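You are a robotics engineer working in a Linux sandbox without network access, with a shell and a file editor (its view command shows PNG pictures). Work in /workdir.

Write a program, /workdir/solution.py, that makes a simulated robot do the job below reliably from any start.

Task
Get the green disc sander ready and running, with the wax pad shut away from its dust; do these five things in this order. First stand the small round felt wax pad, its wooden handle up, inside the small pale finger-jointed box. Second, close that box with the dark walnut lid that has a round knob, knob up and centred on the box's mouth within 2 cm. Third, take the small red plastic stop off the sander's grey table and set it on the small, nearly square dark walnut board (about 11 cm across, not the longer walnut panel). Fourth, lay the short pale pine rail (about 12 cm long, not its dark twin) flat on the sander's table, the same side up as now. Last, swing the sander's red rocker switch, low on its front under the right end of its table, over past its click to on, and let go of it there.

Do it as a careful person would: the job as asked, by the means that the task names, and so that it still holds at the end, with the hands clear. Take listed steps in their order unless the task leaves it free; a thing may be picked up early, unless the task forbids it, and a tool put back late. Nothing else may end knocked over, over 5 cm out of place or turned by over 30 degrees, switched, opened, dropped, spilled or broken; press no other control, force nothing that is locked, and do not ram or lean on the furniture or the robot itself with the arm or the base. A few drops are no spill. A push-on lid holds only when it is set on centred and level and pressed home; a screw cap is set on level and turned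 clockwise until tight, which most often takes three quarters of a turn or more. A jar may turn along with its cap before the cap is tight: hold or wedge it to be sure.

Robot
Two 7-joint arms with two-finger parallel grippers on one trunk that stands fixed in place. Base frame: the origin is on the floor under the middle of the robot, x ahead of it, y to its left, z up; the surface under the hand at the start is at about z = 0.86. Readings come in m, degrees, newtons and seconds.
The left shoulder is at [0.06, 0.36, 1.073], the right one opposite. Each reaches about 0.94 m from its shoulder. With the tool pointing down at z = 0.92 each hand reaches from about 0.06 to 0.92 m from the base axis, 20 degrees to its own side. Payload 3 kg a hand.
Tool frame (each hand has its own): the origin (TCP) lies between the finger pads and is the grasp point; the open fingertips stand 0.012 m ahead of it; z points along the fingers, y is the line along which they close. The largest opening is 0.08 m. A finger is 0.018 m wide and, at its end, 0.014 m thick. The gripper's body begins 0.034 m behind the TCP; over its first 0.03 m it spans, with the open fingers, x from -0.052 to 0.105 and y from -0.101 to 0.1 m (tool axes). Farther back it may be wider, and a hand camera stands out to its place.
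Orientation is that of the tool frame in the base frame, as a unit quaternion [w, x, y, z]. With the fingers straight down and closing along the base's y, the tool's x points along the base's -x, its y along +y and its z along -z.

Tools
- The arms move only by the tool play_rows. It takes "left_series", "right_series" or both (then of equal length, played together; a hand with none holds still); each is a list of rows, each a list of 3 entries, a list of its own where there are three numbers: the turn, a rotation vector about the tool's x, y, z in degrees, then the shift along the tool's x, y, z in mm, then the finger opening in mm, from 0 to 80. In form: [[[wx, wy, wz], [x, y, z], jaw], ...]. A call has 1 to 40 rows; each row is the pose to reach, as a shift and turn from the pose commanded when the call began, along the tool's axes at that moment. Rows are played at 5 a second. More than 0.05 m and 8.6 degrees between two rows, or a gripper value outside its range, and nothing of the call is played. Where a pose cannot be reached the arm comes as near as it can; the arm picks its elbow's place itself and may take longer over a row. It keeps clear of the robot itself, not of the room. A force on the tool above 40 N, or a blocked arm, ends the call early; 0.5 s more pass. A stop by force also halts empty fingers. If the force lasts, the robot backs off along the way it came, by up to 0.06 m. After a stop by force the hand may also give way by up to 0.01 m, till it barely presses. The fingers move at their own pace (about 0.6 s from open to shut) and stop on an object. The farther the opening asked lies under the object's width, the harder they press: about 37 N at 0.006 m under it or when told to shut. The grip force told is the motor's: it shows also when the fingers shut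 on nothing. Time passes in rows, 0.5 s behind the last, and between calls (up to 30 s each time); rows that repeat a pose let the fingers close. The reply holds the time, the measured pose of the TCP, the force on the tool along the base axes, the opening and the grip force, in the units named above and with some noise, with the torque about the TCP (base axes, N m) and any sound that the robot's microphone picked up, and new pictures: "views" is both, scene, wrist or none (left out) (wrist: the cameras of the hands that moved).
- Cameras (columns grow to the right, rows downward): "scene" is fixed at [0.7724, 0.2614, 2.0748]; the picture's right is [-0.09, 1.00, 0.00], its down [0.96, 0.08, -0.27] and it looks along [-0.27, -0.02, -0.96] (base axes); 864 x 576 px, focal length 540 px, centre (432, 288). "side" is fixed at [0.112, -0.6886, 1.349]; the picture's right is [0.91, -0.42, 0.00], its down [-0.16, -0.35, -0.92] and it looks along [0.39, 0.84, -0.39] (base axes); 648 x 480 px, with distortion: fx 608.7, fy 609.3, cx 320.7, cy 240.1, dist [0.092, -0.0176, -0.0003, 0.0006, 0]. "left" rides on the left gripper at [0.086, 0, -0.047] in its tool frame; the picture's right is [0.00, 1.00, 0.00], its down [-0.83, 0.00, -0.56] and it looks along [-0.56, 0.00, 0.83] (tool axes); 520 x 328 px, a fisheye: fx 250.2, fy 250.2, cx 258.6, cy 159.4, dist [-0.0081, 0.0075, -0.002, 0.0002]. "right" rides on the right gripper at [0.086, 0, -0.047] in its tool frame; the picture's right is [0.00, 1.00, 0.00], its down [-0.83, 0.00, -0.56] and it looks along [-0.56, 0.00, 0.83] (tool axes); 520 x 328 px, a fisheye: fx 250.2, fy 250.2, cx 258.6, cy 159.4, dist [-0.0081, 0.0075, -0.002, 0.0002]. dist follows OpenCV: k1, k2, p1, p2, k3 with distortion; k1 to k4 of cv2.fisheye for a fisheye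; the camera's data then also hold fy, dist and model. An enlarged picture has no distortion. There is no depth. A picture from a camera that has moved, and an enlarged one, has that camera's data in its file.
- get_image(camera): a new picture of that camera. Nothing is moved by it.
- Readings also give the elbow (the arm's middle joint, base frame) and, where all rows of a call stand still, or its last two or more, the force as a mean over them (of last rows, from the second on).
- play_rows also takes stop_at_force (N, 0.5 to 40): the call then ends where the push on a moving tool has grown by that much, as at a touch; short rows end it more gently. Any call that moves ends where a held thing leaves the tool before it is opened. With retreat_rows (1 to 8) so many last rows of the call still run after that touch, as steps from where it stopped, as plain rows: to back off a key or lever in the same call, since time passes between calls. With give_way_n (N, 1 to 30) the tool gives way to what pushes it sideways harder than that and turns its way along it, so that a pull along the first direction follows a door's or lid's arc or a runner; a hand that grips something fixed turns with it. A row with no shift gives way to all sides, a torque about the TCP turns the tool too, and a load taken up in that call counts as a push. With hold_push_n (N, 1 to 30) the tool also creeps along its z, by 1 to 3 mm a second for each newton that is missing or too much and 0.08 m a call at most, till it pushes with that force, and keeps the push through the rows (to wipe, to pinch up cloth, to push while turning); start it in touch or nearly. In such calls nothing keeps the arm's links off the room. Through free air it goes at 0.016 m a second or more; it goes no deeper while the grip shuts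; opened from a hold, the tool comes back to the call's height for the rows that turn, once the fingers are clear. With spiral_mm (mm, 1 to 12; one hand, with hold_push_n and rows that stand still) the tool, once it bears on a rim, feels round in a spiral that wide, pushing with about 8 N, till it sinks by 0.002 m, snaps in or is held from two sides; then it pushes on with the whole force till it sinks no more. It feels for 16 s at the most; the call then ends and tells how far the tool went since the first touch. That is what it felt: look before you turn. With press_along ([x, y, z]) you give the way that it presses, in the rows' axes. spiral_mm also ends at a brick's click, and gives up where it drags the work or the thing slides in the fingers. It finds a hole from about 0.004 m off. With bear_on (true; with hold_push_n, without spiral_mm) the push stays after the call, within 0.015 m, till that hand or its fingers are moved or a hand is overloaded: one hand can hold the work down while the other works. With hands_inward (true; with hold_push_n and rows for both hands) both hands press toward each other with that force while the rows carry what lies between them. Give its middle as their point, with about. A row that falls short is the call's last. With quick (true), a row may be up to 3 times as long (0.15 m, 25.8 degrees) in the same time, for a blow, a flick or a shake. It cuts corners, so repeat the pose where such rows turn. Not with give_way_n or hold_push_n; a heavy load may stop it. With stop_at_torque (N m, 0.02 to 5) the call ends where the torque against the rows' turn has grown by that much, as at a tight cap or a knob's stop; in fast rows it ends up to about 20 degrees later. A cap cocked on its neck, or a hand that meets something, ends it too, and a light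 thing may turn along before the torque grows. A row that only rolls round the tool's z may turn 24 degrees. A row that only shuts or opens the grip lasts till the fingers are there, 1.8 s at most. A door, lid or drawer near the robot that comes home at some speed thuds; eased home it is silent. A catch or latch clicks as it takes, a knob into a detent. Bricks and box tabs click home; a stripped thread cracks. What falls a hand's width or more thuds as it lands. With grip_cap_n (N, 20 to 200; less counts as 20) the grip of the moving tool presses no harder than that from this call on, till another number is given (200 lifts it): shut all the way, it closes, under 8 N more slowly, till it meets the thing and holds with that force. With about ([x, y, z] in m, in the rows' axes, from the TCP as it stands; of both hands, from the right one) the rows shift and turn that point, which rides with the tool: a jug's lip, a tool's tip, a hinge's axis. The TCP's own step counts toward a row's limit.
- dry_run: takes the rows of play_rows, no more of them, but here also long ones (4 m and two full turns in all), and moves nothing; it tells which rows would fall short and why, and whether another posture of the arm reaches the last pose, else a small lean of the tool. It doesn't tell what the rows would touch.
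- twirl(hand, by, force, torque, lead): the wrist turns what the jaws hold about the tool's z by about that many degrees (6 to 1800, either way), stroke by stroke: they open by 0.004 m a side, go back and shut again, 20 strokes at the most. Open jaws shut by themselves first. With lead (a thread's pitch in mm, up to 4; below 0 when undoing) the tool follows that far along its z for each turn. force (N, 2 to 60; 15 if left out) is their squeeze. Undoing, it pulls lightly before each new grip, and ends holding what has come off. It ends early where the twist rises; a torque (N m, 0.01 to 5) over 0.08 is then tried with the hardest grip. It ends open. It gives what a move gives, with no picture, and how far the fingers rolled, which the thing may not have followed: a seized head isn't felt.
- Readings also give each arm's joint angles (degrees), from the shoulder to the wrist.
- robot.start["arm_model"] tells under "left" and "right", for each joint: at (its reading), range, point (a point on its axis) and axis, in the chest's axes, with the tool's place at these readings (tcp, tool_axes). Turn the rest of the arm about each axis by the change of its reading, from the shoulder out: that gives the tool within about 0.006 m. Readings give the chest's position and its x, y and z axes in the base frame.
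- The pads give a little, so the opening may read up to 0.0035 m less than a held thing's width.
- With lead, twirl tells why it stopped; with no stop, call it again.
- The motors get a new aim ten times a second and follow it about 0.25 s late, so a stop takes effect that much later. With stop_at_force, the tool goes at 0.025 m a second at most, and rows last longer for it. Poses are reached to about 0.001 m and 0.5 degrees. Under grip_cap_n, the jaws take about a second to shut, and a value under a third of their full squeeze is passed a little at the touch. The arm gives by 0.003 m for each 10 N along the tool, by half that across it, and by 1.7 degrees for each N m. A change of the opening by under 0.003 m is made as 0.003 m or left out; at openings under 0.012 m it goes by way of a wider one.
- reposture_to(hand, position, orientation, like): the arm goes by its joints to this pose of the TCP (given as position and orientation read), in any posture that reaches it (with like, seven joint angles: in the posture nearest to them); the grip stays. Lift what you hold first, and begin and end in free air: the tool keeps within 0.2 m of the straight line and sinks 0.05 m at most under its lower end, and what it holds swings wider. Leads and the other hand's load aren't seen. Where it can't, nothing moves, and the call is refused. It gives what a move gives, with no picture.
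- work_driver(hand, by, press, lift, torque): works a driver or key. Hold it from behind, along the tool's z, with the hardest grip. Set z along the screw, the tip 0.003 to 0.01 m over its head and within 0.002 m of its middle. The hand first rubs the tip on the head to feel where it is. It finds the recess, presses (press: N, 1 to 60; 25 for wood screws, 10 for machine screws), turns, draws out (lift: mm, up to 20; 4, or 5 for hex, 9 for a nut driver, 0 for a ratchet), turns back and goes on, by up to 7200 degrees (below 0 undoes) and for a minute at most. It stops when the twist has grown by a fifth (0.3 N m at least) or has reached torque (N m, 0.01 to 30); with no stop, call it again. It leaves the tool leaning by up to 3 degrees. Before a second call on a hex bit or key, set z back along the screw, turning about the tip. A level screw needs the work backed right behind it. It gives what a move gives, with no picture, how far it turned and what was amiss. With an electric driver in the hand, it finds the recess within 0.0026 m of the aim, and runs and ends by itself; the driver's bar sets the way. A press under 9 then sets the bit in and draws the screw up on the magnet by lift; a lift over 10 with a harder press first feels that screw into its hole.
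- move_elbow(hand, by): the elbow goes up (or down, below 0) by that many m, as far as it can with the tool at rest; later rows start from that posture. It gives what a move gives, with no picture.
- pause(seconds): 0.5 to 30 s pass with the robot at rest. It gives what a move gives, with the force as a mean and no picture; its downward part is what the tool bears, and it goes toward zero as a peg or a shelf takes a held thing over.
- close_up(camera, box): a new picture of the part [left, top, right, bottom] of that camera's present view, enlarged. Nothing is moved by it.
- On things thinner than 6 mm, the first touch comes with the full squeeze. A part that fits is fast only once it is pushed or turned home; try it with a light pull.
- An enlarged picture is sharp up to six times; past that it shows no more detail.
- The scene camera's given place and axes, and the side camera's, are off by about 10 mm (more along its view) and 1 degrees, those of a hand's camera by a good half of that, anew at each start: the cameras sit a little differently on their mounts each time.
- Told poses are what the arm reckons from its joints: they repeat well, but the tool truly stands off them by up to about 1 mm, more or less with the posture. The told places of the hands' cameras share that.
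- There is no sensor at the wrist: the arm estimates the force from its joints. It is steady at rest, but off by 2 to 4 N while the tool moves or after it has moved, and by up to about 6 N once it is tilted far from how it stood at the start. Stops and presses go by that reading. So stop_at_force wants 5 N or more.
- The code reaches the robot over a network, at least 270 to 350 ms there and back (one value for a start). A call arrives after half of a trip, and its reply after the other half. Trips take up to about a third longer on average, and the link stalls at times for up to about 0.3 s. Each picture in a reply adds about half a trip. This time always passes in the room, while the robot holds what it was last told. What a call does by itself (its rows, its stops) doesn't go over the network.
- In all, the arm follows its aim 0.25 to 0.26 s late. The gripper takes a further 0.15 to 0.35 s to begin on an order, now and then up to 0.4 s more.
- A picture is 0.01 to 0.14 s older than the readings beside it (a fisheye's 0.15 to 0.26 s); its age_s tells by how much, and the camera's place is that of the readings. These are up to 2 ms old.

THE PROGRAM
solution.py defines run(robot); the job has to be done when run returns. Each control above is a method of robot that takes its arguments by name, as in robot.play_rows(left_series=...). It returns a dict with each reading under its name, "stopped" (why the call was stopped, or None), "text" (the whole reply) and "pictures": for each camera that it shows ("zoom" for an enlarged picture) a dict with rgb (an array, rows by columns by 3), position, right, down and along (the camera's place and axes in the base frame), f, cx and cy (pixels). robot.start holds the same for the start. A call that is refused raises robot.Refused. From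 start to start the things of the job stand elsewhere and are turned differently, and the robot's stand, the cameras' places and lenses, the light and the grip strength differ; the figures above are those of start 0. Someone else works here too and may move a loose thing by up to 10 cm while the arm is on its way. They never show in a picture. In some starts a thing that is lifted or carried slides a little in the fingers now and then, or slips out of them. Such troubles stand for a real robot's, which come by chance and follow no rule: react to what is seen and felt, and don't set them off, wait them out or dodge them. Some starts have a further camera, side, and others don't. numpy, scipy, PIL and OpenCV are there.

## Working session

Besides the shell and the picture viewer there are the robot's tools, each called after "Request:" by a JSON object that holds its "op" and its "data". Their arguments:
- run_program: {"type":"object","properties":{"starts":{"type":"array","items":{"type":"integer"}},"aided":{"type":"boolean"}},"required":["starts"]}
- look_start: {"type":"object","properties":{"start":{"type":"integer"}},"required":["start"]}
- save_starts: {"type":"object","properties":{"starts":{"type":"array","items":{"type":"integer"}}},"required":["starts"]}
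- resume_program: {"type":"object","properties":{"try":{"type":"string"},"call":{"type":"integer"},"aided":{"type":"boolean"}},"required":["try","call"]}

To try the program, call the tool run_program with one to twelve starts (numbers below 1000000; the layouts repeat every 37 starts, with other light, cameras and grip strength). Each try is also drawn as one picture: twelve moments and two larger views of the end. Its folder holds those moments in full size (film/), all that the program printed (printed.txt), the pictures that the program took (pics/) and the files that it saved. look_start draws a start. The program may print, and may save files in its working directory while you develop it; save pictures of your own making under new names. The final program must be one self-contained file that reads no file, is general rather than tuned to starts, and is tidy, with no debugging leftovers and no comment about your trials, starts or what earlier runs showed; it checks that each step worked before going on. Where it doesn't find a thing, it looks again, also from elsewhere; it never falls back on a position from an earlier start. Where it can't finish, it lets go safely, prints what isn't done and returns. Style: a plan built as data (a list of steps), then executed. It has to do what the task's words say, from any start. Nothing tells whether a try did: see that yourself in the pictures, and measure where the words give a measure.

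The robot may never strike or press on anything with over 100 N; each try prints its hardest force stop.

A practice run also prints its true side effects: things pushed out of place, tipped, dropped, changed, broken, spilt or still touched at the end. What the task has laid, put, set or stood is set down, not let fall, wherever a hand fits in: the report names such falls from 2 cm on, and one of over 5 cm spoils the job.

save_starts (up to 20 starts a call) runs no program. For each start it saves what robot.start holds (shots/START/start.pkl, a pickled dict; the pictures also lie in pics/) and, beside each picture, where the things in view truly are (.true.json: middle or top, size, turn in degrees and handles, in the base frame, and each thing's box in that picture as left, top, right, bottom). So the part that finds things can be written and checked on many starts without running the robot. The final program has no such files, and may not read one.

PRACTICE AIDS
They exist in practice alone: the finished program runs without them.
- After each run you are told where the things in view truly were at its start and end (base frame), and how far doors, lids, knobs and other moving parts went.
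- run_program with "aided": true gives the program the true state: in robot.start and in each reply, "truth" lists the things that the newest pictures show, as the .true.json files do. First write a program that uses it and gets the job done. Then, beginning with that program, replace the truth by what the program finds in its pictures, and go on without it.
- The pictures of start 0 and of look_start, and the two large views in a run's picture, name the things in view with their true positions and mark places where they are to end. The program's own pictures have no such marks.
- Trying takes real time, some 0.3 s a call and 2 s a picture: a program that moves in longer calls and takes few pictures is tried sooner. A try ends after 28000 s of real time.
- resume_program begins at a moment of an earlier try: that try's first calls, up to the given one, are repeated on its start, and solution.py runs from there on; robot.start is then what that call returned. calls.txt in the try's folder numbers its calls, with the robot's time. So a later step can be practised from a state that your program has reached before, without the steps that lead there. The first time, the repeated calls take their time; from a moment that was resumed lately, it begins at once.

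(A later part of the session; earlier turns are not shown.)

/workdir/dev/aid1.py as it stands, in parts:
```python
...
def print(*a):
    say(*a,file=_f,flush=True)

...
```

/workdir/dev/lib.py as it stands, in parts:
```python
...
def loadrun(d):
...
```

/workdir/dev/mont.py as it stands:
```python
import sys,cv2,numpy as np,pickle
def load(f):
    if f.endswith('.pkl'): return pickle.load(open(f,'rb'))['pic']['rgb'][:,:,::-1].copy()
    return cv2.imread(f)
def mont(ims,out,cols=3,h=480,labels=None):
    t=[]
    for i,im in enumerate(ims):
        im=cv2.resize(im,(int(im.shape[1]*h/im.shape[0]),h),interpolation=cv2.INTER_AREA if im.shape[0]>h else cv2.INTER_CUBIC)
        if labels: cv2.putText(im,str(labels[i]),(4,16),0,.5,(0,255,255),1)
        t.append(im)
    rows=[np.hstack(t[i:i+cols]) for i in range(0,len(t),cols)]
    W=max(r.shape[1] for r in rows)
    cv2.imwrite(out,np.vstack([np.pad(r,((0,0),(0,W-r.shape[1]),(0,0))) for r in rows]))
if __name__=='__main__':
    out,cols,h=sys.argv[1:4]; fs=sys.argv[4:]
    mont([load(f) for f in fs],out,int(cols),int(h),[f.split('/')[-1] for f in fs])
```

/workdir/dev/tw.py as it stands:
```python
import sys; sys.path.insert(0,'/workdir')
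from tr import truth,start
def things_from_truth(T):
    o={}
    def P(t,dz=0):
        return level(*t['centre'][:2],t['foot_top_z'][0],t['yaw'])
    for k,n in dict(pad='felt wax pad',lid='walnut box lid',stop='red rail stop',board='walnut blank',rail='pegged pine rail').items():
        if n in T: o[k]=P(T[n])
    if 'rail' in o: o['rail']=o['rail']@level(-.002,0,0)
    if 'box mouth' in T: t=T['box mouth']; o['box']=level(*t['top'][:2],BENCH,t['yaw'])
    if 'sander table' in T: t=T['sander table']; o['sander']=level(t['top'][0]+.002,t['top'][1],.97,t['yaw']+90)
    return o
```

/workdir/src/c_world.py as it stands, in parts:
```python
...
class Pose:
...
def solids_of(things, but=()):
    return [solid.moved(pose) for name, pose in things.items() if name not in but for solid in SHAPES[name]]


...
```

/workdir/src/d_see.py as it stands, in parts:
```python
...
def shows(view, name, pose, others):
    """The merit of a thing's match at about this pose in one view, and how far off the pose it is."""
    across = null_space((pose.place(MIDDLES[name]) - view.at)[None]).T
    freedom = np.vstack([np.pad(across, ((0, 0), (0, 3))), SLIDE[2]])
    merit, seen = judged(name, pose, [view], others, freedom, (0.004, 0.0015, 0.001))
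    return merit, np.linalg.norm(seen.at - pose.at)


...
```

View /workdir/pics/a.png

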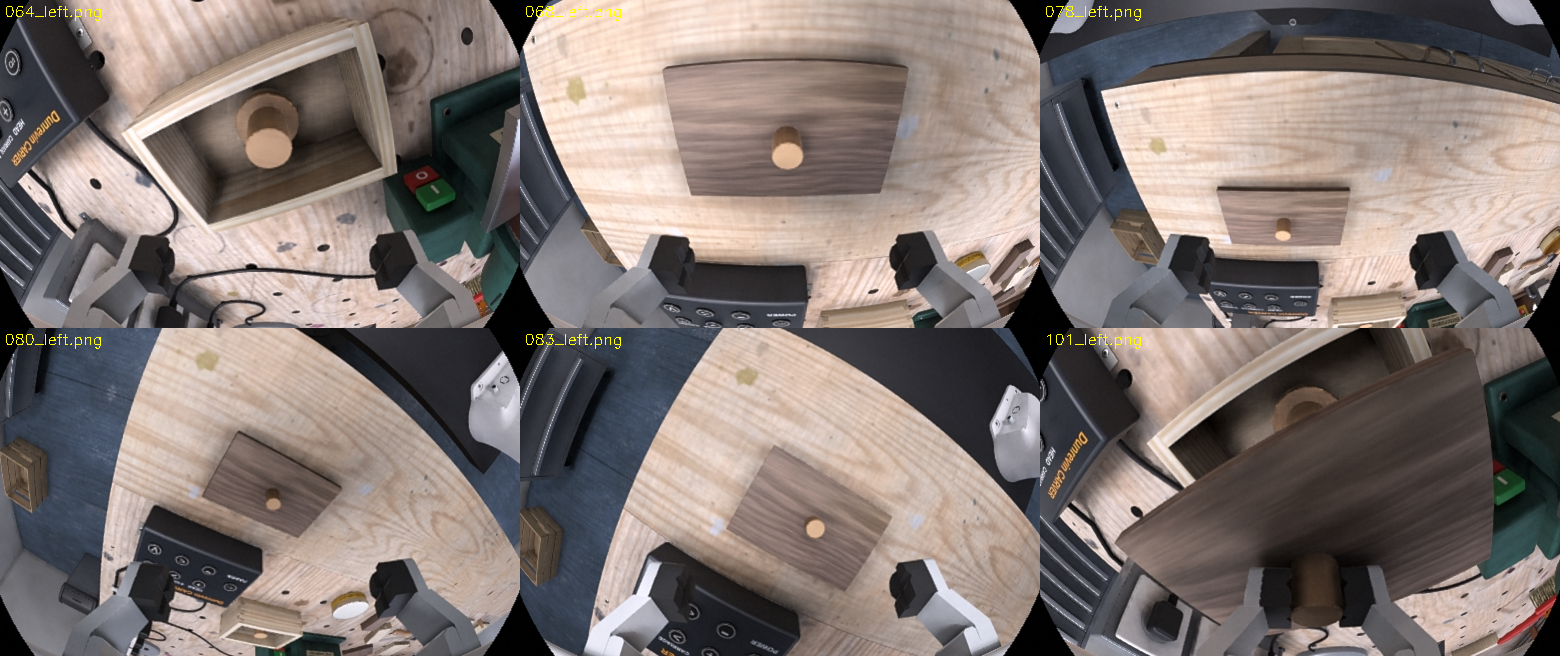

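Request:
{"op": "run_program", "data": {"starts": [106,107,108,109,110,111]}}

```text
start 106: the program ran to its end; ended at 304 s after 105 calls; force stops 0; side effects: none; picture: runs/032_start106/film.png
truly, at the start (base frame, m): felt wax pad middle [0.325, -0.069, 0.885], turned 172.0 degrees; finger-jointed box top [0.7, -0.19, 0.865], turned -90.0 degrees; walnut box lid middle [0.44, 0.011, 0.877], turned -90.0 degrees; box mouth top [0.7, -0.19, 0.916], turned -90.0 degrees; red rail stop middle [0.722, 0.118, 0.985], turned -34.0 degrees; walnut blank middle [0.809, 0.329, 0.868], turned -76.0 degrees; pegged pine rail middle [0.474, 0.191, 0.871], turned 1.0 degrees; sander table top [0.746, 0.04, 0.97], turned -90.0 degrees; sander switch middle [0.793, -0.081, 0.908], turned to -11.0 degrees (shut -11.0, open 11.0); sanding disc middle [0.804, 0.04, 0.985], turned to 0.0 degrees (shut 0.0, open 360.0); oil dish middle [0.56, 0.33, 0.875], turned -82.0 degrees; pegged walnut rail middle [0.602, 0.115, 0.871], turned 7.0 degrees; oil brush middle [0.678, 0.4, 0.868], turned 85.0 degrees; sanding block middle [0.575, 0.435, 0.875], turned -19.0 degrees; carver power button middle [0.555, -0.328, 0.911], slid to -0.0 (shut 0.0, open 0.002); head down button middle [0.532, -0.372, 0.911], slid to -0.0 (shut 0.0, open 0.002)
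truly, at the end (base frame, m): felt wax pad middle [0.7, -0.191, 0.89], turned 162.0 degrees; walnut box lid middle [0.7, -0.19, 0.933], turned -90.0 degrees; box mouth top [0.7, -0.19, 0.916], turned -90.0 degrees; red rail stop middle [0.812, 0.329, 0.891], turned -16.0 degrees; walnut blank middle [0.809, 0.329, 0.868], turned -76.0 degrees; pegged pine rail middle [0.747, 0.075, 0.981], turned -68.0 degrees; sander table top [0.746, 0.04, 0.97], turned -90.0 degrees; sander switch middle [0.793, -0.081, 0.908], turned to 11.0 degrees (shut -11.0, open 11.0); gantry return button middle [0.532, -0.454, 0.911], slid to -0.0 (shut 0.0, open 0.002); gantry away button middle [0.575, -0.454, 0.911], slid to -0.0 (shut 0.0, open 0.002); carriage back button middle [0.532, -0.413, 0.911], slid to -0.0 (shut 0.0, open 0.002); carriage forward button middle [0.575, -0.413, 0.911], slid to -0.0 (shut 0.0, open 0.002); head down button middle [0.532, -0.372, 0.911], slid to -0.0 (shut 0.0, open 0.002); walnut panel middle [0.6, 0.585, 0.868], turned -90.0 degrees
truly, parts that move: sander switch turns from -11 (shut) to 11 (open) degrees: -11 at the start, -11 to 11 on the way, 11 at the end; sanding disc turns from 0 (shut) to 360 (open) degrees: 0 at the start, 0 to 18757.8 on the way, 18757.8 at the end; carver power button slides from 0 (shut) to 2 (open) mm: -0 at the start, -0 to -0 on the way, -0 at the end; head down button slides from 0 (shut) to 2 (open) mm: -0 at the start, -0 to -0 on the way, -0 at the end; head up button slides from 0 (shut) to 2 (open) mm: -0 at the start, -0 to -0 on the way, -0 at the end; carriage back button slides from 0 (shut) to 2 (open) mm: -0 at the start, -0 to -0 on the way, -0 at the end; carriage forward button slides from 0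 (shut) to 2 (open) mm: -0 at the start, -0 to -0 on the way, -0 at the end; gantry return button slides from 0 (shut) to 2 (open) mm: -0 at the start, -0 to -0 on the way, -0 at the end
Done: stand the wax pad in the box
Done: close the box with its lid
Done: set the stop on the walnut board
Done: lay the pine rail on the sander's table
Done: switch the sander on

start 107: the program ran to its end; ended at 358 s after 125 calls; force stops 0; side effects: none; picture: runs/032_start107/film.png
truly, at the start (base frame, m): felt wax pad middle [0.453, -0.078, 0.885], turned -146.0 degrees; finger-jointed box top [0.7, -0.19, 0.865], turned -90.0 degrees; walnut box lid middle [0.311, -0.219, 0.877], turned -90.0 degrees; box mouth top [0.7, -0.19, 0.916], turned -90.0 degrees; red rail stop middle [0.75, -0.017, 0.985], turned 11.0 degrees; walnut blank middle [0.854, 0.336, 0.868], turned -84.0 degrees; pegged pine rail middle [0.437, 0.22, 0.871], turned 117.0 degrees; sander table top [0.746, 0.04, 0.97], turned -90.0 degrees; sander switch middle [0.793, -0.081, 0.908], turned to -11.0 degrees (shut -11.0, open 11.0); carver power button middle [0.555, -0.328, 0.911], slid to -0.0 (shut 0.0, open 0.002); head up button middle [0.575, -0.372, 0.911], slid to -0.0 (shut 0.0, open 0.002); head down button middle [0.532, -0.372, 0.911], slid to -0.0 (shut 0.0, open 0.002); carriage forward button middle [0.575, -0.413, 0.911], slid to -0.0 (shut 0.0, open 0.002); carriage back button middle [0.532, -0.413, 0.911], slid to -0.0 (shut 0.0, open 0.002); gantry away button middle [0.575, -0.454, 0.911], slid to -0.0 (shut 0.0, open 0.002); gantry return button middle [0.532, -0.454, 0.911], slid to -0.0 (shut 0.0, open 0.002)
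truly, at the end (base frame, m): felt wax pad middle [0.698, -0.189, 0.89], turned -163.0 degrees; walnut box lid middle [0.7, -0.19, 0.933], turned -90.0 degrees; box mouth top [0.7, -0.19, 0.916], turned -90.0 degrees; red rail stop middle [0.854, 0.336, 0.891], turned 51.0 degrees; walnut blank middle [0.854, 0.336, 0.868], turned -84.0 degrees; pegged pine rail middle [0.742, 0.006, 0.981], turned 70.0 degrees; sander table top [0.746, 0.04, 0.97], turned -90.0 degrees; sander switch middle [0.793, -0.081, 0.908], turned to 11.0 degrees (shut -11.0, open 11.0); gantry return button middle [0.532, -0.454, 0.911], slid to -0.0 (shut 0.0, open 0.002); gantry away button middle [0.575, -0.454, 0.911], slid to -0.0 (shut 0.0, open 0.002); carriage back button middle [0.532, -0.413, 0.911], slid to -0.0 (shut 0.0, open 0.002); carriage forward button middle [0.575, -0.413, 0.911], slid to -0.0 (shut 0.0, open 0.002); head down button middle [0.532, -0.372, 0.911], slid to -0.0 (shut 0.0, open 0.002); walnut panel middle [0.6, 0.585, 0.868], turned -90.0 degrees
truly, parts that move: sander switch turns from -11 (shut) to 11 (open) degrees: -11 at the start, -11 to 11 on the way, 11 at the end; carver power button slides from 0 (shut) to 2 (open) mm: -0 at the start, -0 to -0 on the way, -0 at the end; head up button slides from 0 (shut) to 2 (open) mm: -0 at the start, -0 to -0 on the way, -0 at the end; head down button slides from 0 (shut) to 2 (open) mm: -0 at the start, -0 to -0 on the way, -0 at the end; carriage forward button slides from 0 (shut) to 2 (open) mm: -0 at the start, -0 to -0 on the way, -0 at the end; carriage back button slides from 0 (shut) to 2 (open) mm: -0 at the start, -0 to -0 on the way, -0 at the end; gantry away button slides from 0 (shut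) to 2 (open) mm: -0 at the start, -0 to -0 on the way, -0 at the end; gantry return button slides from 0 (shut) to 2 (open) mm: -0 at the start, -0 to -0 on the way, -0 at the end
stand the wax pad in the box: the fingers missed the pad
Done: stand the wax pad in the box
Done: close the box with its lid
Done: set the stop on the walnut board
Done: lay the pine rail on the sander's table
Done: switch the sander on

start 108: the program ran to its end; ended at 299 s after 103 calls; force stops 0; side effects: none; picture: runs/032_start108/film.png
truly, at the start (base frame, m): felt wax pad middle [0.538, 0.046, 0.885], turned -7.0 degrees; finger-jointed box top [0.7, 0.11, 0.865], turned -90.0 degrees; walnut box lid middle [0.304, 0.047, 0.877], turned -90.0 degrees; box mouth top [0.7, 0.11, 0.916], turned -90.0 degrees; red rail stop middle [0.722, 0.294, 0.985], turned -25.0 degrees; walnut blank middle [0.813, 0.611, 0.868], turned -108.0 degrees; pegged pine rail middle [0.615, 0.495, 0.871], turned 13.0 degrees; sander table top [0.746, 0.34, 0.97], turned -90.0 degrees; sander switch middle [0.793, 0.219, 0.908], turned to -11.0 degrees (shut -11.0, open 11.0); pegged walnut rail middle [0.602, 0.415, 0.871], turned 7.0 degrees; wax tin lid middle [0.57, 0.26, 0.883], turned -80.0 degrees; wax tin middle [0.57, 0.26, 0.872], turned -80.0 degrees; carver power button middle [0.555, -0.028, 0.911], slid to -0.0 (shut 0.0, open 0.002); head down button middle [0.532, -0.072, 0.911], slid to -0.0 (shut 0.0, open 0.002); head up button middle [0.575, -0.072, 0.911], slid to -0.0 (shut 0.0, open 0.002); carriage back button middle [0.532, -0.113, 0.911], slid to -0.0 (shut 0.0, open 0.002)
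truly, at the end (base frame, m): felt wax pad middle [0.7, 0.108, 0.89], turned 100.0 degrees; walnut box lid middle [0.701, 0.111, 0.933], turned -90.0 degrees; box mouth top [0.7, 0.11, 0.916], turned -90.0 degrees; red rail stop middle [0.814, 0.609, 0.891], turned -4.0 degrees; walnut blank middle [0.813, 0.611, 0.868], turned -108.0 degrees; pegged pine rail middle [0.746, 0.374, 0.981], turned -69.0 degrees; sander table top [0.746, 0.34, 0.97], turned -90.0 degrees; sander switch middle [0.793, 0.219, 0.908], turned to 11.0 degrees (shut -11.0, open 11.0); oil dish middle [0.56, 0.63, 0.875], turned -82.0 degrees
truly, parts that move: sander switch turns from -11 (shut) to 11 (open) degrees: -11 at the start, -11 to 11 on the way, 11 at the end; carver power button slides from 0 (shut) to 2 (open) mm: -0 at the start, -0 to -0 on the way, -0 at the end; head down button slides from 0 (shut) to 2 (open) mm: -0 at the start, -0 to -0 on the way, -0 at the end; head up button slides from 0 (shut) to 2 (open) mm: -0 at the start, -0 to -0 on the way, -0 at the end; carriage back button slides from 0 (shut) to 2 (open) mm: -0 at the start, -0 to -0 on the way, -0 at the end; carriage forward button slides from 0 (shut) to 2 (open) mm: -0 at the start, -0 to -0 on the way, -0 at the end; gantry return button slides from 0 (shut) to 2 (open) mm: -0 at the start, -0 to -0 on the way, -0 at the end; gantry away button slides from 0 (shut) to 2 (open) mm: -0 at the start, -0 to -0 on the way, -0 at the end
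Done: stand the wax pad in the box
Done: close the box with its lid
Done: set the stop on the walnut board
Done: lay the pine rail on the sander's table
Done: switch the sander on

start 109: the program ran to its end; ended at 362 s after 126 calls; force stops 0; side effects: none; picture: runs/032_start109/film.png
truly, at the start (base frame, m): felt wax pad middle [0.515, -0.266, 0.885], turned 85.0 degrees; finger-jointed box top [0.7, -0.19, 0.865], turned -90.0 degrees; walnut box lid middle [0.363, -0.052, 0.877], turned -90.0 degrees; box mouth top [0.7, -0.19, 0.916], turned -90.0 degrees; red rail stop middle [0.755, 0.066, 0.985], turned 105.0 degrees; walnut blank middle [0.877, 0.242, 0.868], turned -34.0 degrees; pegged pine rail middle [0.459, 0.306, 0.871], turned 70.0 degrees; sander table top [0.746, 0.04, 0.97], turned -90.0 degrees; sander switch middle [0.793, -0.081, 0.908], turned to -11.0 degrees (shut -11.0, open 11.0); carver power button middle [0.555, -0.328, 0.911], slid to -0.0 (shut 0.0, open 0.002); head up button middle [0.575, -0.372, 0.911], slid to -0.0 (shut 0.0, open 0.002); head down button middle [0.532, -0.372, 0.911], slid to -0.0 (shut 0.0, open 0.002); carriage forward button middle [0.575, -0.413, 0.911], slid to -0.0 (shut 0.0, open 0.002); carriage back button middle [0.532, -0.413, 0.911], slid to -0.0 (shut 0.0, open 0.002); gantry away button middle [0.575, -0.454, 0.911], slid to -0.0 (shut 0.0, open 0.002); gantry return button middle [0.532, -0.454, 0.911], slid to -0.0 (shut 0.0, open 0.002)
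truly, at the end (base frame, m): felt wax pad middle [0.701, -0.189, 0.89], turned 107.0 degrees; walnut box lid middle [0.7, -0.19, 0.933], turned -90.0 degrees; box mouth top [0.7, -0.19, 0.916], turned -90.0 degrees; red rail stop middle [0.878, 0.241, 0.891], turned 70.0 degrees; walnut blank middle [0.877, 0.242, 0.868], turned -34.0 degrees; pegged pine rail middle [0.747, 0.004, 0.981], turned 70.0 degrees; sander table top [0.746, 0.04, 0.97], turned -90.0 degrees; sander switch middle [0.793, -0.081, 0.908], turned to 11.0 degrees (shut -11.0, open 11.0); gantry return button middle [0.532, -0.454, 0.911], slid to -0.0 (shut 0.0, open 0.002); gantry away button middle [0.575, -0.454, 0.911], slid to -0.0 (shut 0.0, open 0.002); carriage back button middle [0.532, -0.413, 0.911], slid to -0.0 (shut 0.0, open 0.002); carriage forward button middle [0.575, -0.413, 0.911], slid to -0.0 (shut 0.0, open 0.002); head down button middle [0.532, -0.372, 0.911], slid to -0.0 (shut 0.0, open 0.002); walnut panel middle [0.6, 0.585, 0.868], turned -90.0 degrees
truly, parts that move: sander switch turns from -11 (shut) to 11 (open) degrees: -11 at the start, -11 to 11 on the way, 11 at the end; carver power button slides from 0 (shut) to 2 (open) mm: -0 at the start, -0 to -0 on the way, -0 at the end; head up button slides from 0 (shut) to 2 (open) mm: -0 at the start, -0 to -0 on the way, -0 at the end; head down button slides from 0 (shut) to 2 (open) mm: -0 at the start, -0 to -0 on the way, -0 at the end; carriage forward button slides from 0 (shut) to 2 (open) mm: -0 at the start, -0 to -0 on the way, -0 at the end; carriage back button slides from 0 (shut) to 2 (open) mm: -0 at the start, -0 to -0 on the way, -0 at the end; gantry away button slides from 0 (shut)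 to 2 (open) mm: -0 at the start, -0 to -0 on the way, -0 at the end; gantry return button slides from 0 (shut) to 2 (open) mm: -0 at the start, -0 to -0 on the way, -0 at the end
stand the wax pad in the box: the fingers missed the pad
Done: stand the wax pad in the box
Done: close the box with its lid
Done: set the stop on the walnut board
Done: lay the pine rail on the sander's table
Done: switch the sander on

start 110: the program ran to its end; ended at 449 s after 151 calls; force stops 0; side effects: none; picture: runs/032_start110/film.png
truly, at the start (base frame, m): felt wax pad middle [0.442, -0.075, 0.885], turned 44.0 degrees; finger-jointed box top [0.75, -0.14, 0.865], turned -90.0 degrees; walnut box lid middle [0.416, -0.319, 0.877], turned -90.0 degrees; box mouth top [0.75, -0.14, 0.916], turned -90.0 degrees; red rail stop middle [0.825, 0.089, 0.985], turned 180.0 degrees; walnut blank middle [0.862, 0.376, 0.868], turned -156.0 degrees; pegged pine rail middle [0.499, 0.191, 0.871], turned 32.0 degrees; sander table top [0.796, 0.09, 0.97], turned -90.0 degrees; sander switch middle [0.843, -0.031, 0.908], turned to -11.0 degrees (shut -11.0, open 11.0); head down button middle [0.582, -0.322, 0.911], slid to -0.0 (shut 0.0, open 0.002); carver power button middle [0.605, -0.278, 0.911], slid to -0.0 (shut 0.0, open 0.002); oil dish middle [0.61, 0.38, 0.875], turned -82.0 degrees; carriage back button middle [0.582, -0.363, 0.911], slid to -0.0 (shut 0.0, open 0.002); pegged walnut rail middle [0.652, 0.165, 0.871], turned 7.0 degrees; head up button middle [0.625, -0.322, 0.911], slid to -0.0 (shut 0.0, open 0.002); carriage forward button middle [0.625, -0.363, 0.911], slid to -0.0 (shut 0.0, open 0.002)
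truly, at the end (base frame, m): felt wax pad middle [0.751, -0.139, 0.89], turned -109.0 degrees; walnut box lid middle [0.75, -0.14, 0.933], turned -90.0 degrees; box mouth top [0.75, -0.14, 0.916], turned -90.0 degrees; red rail stop middle [0.861, 0.377, 0.891], turned -142.0 degrees; walnut blank middle [0.862, 0.376, 0.868], turned -156.0 degrees; pegged pine rail middle [0.795, 0.129, 0.981], turned 112.0 degrees; sander table top [0.796, 0.09, 0.97], turned -90.0 degrees; sander switch middle [0.843, -0.031, 0.908], turned to 11.0 degrees (shut -11.0, open 11.0); gantry return button middle [0.582, -0.404, 0.911], slid to -0.0 (shut 0.0, open 0.002)
truly, parts that move: sander switch turns from -11 (shut) to 11 (open) degrees: -11 at the start, -11 to 11 on the way, 11 at the end; head down button slides from 0 (shut) to 2 (open) mm: -0 at the start, -0 to -0 on the way, -0 at the end; carver power button slides from 0 (shut) to 2 (open) mm: -0 at the start, -0 to -0 on the way, -0 at the end; carriage back button slides from 0 (shut) to 2 (open) mm: -0 at the start, -0 to -0 on the way, -0 at the end; head up button slides from 0 (shut) to 2 (open) mm: -0 at the start, -0 to -0 on the way, -0 at the end; carriage forward button slides from 0 (shut) to 2 (open) mm: -0 at the start, -0 to -0 on the way, -0 at the end; gantry return button slides from 0 (shut) to 2 (open) mm: -0 at the start, -0 to -0 on the way, -0 at the end; gantry away button slides from 0 (shut) to 2 (open) mm: -0 at the start, -0 to -0 on the way, -0 at the end
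Done: stand the wax pad in the box
close the box with its lid: the right arm stopped in row 6 (right hand): the held thing left the tool
close the box with its lid: the fingers missed the lid
Done: close the box with its lid
Done: set the stop on the walnut board
Done: lay the pine rail on the sander's table
Done: switch the sander on

start 111: the program ran to its end; ended at 306 s after 107 calls; force stops 0; side effects: none; picture: runs/032_start111/film.png
truly, at the start (base frame, m): felt wax pad middle [0.477, 0.321, 0.885], turned -28.0 degrees; finger-jointed box top [0.7, 0.06, 0.865], turned -90.0 degrees; walnut box lid middle [0.291, -0.089, 0.877], turned -90.0 degrees; box mouth top [0.7, 0.06, 0.916], turned -90.0 degrees; red rail stop middle [0.765, 0.32, 0.985], turned -103.0 degrees; walnut blank middle [0.845, 0.576, 0.868], turned -50.0 degrees; pegged pine rail middle [0.525, 0.45, 0.871], turned 175.0 degrees; sander table top [0.746, 0.29, 0.97], turned -90.0 degrees; sander switch middle [0.793, 0.169, 0.908], turned to -11.0 degrees (shut -11.0, open 11.0); carver power button middle [0.555, -0.078, 0.911], slid to -0.0 (shut 0.0, open 0.002); head up button middle [0.575, -0.122, 0.911], slid to -0.0 (shut 0.0, open 0.002); head down button middle [0.532, -0.122, 0.911], slid to -0.0 (shut 0.0, open 0.002); carriage forward button middle [0.575, -0.163, 0.911], slid to -0.0 (shut 0.0, open 0.002); carriage back button middle [0.532, -0.163, 0.911], slid to -0.0 (shut 0.0, open 0.002); gantry away button middle [0.575, -0.204, 0.911], slid to -0.0 (shut 0.0, open 0.002); gantry return button middle [0.532, -0.204, 0.911], slid to -0.0 (shut 0.0, open 0.002)
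truly, at the end (base frame, m): felt wax pad middle [0.7, 0.058, 0.89], turned -29.0 degrees; walnut box lid middle [0.7, 0.059, 0.933], turned -89.0 degrees; box mouth top [0.7, 0.06, 0.916], turned -90.0 degrees; red rail stop middle [0.845, 0.573, 0.891], turned -80.0 degrees; walnut blank middle [0.845, 0.576, 0.868], turned -50.0 degrees; pegged pine rail middle [0.745, 0.328, 0.981], turned 111.0 degrees; sander table top [0.746, 0.29, 0.97], turned -90.0 degrees; sander switch middle [0.793, 0.169, 0.908], turned to 11.0 degrees (shut -11.0, open 11.0); oil dish middle [0.56, 0.58, 0.875], turned -82.0 degrees; sanding block middle [0.575, 0.685, 0.875], turned -19.0 degrees
truly, parts that move: sander switch turns from -11 (shut) to 11 (open) degrees: -11 at the start, -11 to 11 on the way, 11 at the end; carver power button slides from 0 (shut) to 2 (open) mm: -0 at the start, -0 to -0 on the way, -0 at the end; head up button slides from 0 (shut) to 2 (open) mm: -0 at the start, -0 to -0 on the way, -0 at the end; head down button slides from 0 (shut) to 2 (open) mm: -0 at the start, -0 to -0 on the way, -0 at the end; carriage forward button slides from 0 (shut) to 2 (open) mm: -0 at the start, -0 to -0 on the way, -0 at the end; carriage back button slides from 0 (shut) to 2 (open) mm: -0 at the start, -0 to -0 on the way, -0 at the end; gantry away button slides from 0 (shut) to 2 (open) mm: -0 at the start, -0 to -0 on the way, -0 at the end; gantry return button slides from 0 (shut) to 2 (open) mm: -0 at the start, -0 to -0 on the way, -0 at the end
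Done: stand the wax pad in the box
Done: close the box with its lid
Done: set the stop on the walnut board
Done: lay the pine rail on the sander's table
Done: switch the sander on
```

```bash
cd /workdir; grep -h "TRUTH moved" runs/0*/detail.txt | grep -v "wood chip" | python3 -c "
import sys,re,collections,numpy as np
C=collections.defaultdict(list)
for l in sys.stdin:
    m=re.search(r'moved (.*) \[(.*)\]',l); v=np.array(m[2].split(),float)
    if abs(v[2])<1.5 and np.hypot(*v[:2])>12: C[m[1]].append(round(np.hypot(*v[:2])))
for k,v in C.items(): print(k,len(v),sorted(v))
"
cat > dev/p15.py <<'E'
exec(open('/workdir/dev/lib.py').read())
import collections
R=collections.defaultdict(list)
for d in sorted(glob.glob('/workdir/runs/0*')):
    if d.split('/')[-1][:3] not in ('023','025','026','028','030') or not os.path.exists(d+'/log.pkl'): continue
    L=loadrun(d); prev=None
    for l in L:
        if l['tag'].startswith('hover_'): prev=l
        if l['tag'].startswith('grasp_'):
            n=l['tag'][6:]
            if n not in prev['things'] or n not in l['things']: continue
            T=prev['T'][dict(pad='felt wax pad',lid='walnut box lid',stop='red rail stop',rail='pegged pine rail')[n]]
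            if T.get('tilt',0)>3: continue
            p=prev['things'][n]; mv=np.linalg.norm(l['things'][n].at-p.at); o=solids_of(l['things'],[n])
            m,off=shows(l['view'],n,p,o); R[n,'moved' if mv>.01 else 'still'].append((round(m,2),round(off*1000,1)))
            if mv<.01:
                for sh in ((.06,0,0),(-.03,0,0),(0.015,0,0)):
                    m,off=shows(l['view'],n,p@Pose(np.array(sh)),o); R[n,sh].append((round(m,2),round(off*1000,1)))
for k in sorted(R,key=str):
    a=np.array(R[k]); print(k,len(a),np.percentile(a[:,0],[0,10,50,90,100]).round(2),np.percentile(a[:,1],[0,50,90,100]).round(1))
E
timeout 550 python3 dev/p15.py
```

```text
walnut box lid 6 [63, 68, 80, 81, 88, 97]
felt wax pad 4 [58, 62, 65, 94]
red rail stop 2 [57, 62]
('lid', 'moved') 2 [0.03 0.03 0.04 0.05 0.05] [6.4 6.9 7.3 7.4]
('lid', 'still') 31 [0.3  0.35 0.42 0.58 0.61] [0.2 1.1 2.1 5.2]
('lid', (-0.03, 0, 0)) 31 [0.07 0.13 0.2  0.32 0.37] [0.2 2.8 6.8 8.5]
('lid', (0.015, 0, 0)) 31 [0.02 0.05 0.2  0.3  0.32] [0.5 2.6 6.1 7.3]
('lid', (0.06, 0, 0)) 31 [0.01 0.03 0.07 0.2  0.25] [0.5 2.9 7.6 9.1]
('pad', 'moved') 3 [0.03 0.03 0.03 0.04 0.04] [5.5 5.9 8.5 9.1]
('pad', 'still') 34 [0.05 0.09 0.18 0.36 0.44] [0.2 1.7 2.5 3. ]
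('pad', (-0.03, 0, 0)) 34 [0.   0.   0.02 0.09 0.13] [ 1.3  6.2  9.  11.2]
('pad', (0.015, 0, 0)) 34 [0.   0.05 0.11 0.21 0.26] [ 0.7  6.2  9.4 12. ]
('pad', (0.06, 0, 0)) 34 [0.   0.   0.02 0.07 0.14] [ 0.   5.9  9.1 11.1]
('rail', 'still') 24 [0.14 0.22 0.36 0.5  0.61] [0.2 1.5 2.8 3. ]
('rail', (-0.03, 0, 0)) 24 [0.11 0.16 0.2  0.31 0.35] [0.7 4.4 6.9 8.6]
('rail', (0.015, 0, 0)) 24 [0.14 0.15 0.24 0.39 0.46] [0.3 2.8 7.2 7.7]
('rail', (0.06, 0, 0)) 24 [0.   0.07 0.17 0.37 0.4 ] [ 1.   3.6  8.3 11.4]
('stop', 'still') 27 [0.   0.26 0.48 0.59 0.68] [0.  1.4 3.3 5.6]
('stop', (-0.03, 0, 0)) 27 [0.   0.   0.06 0.34 0.44] [0.  4.3 6.3 7.5]
('stop', (0.015, 0, 0)) 27 [0.   0.08 0.27 0.42 0.56] [0.  4.1 6.4 7.8]
('stop', (0.06, 0, 0)) 27 [0.   0.   0.03 0.19 0.25] [ 0.   5.2  6.8 11.4]
```

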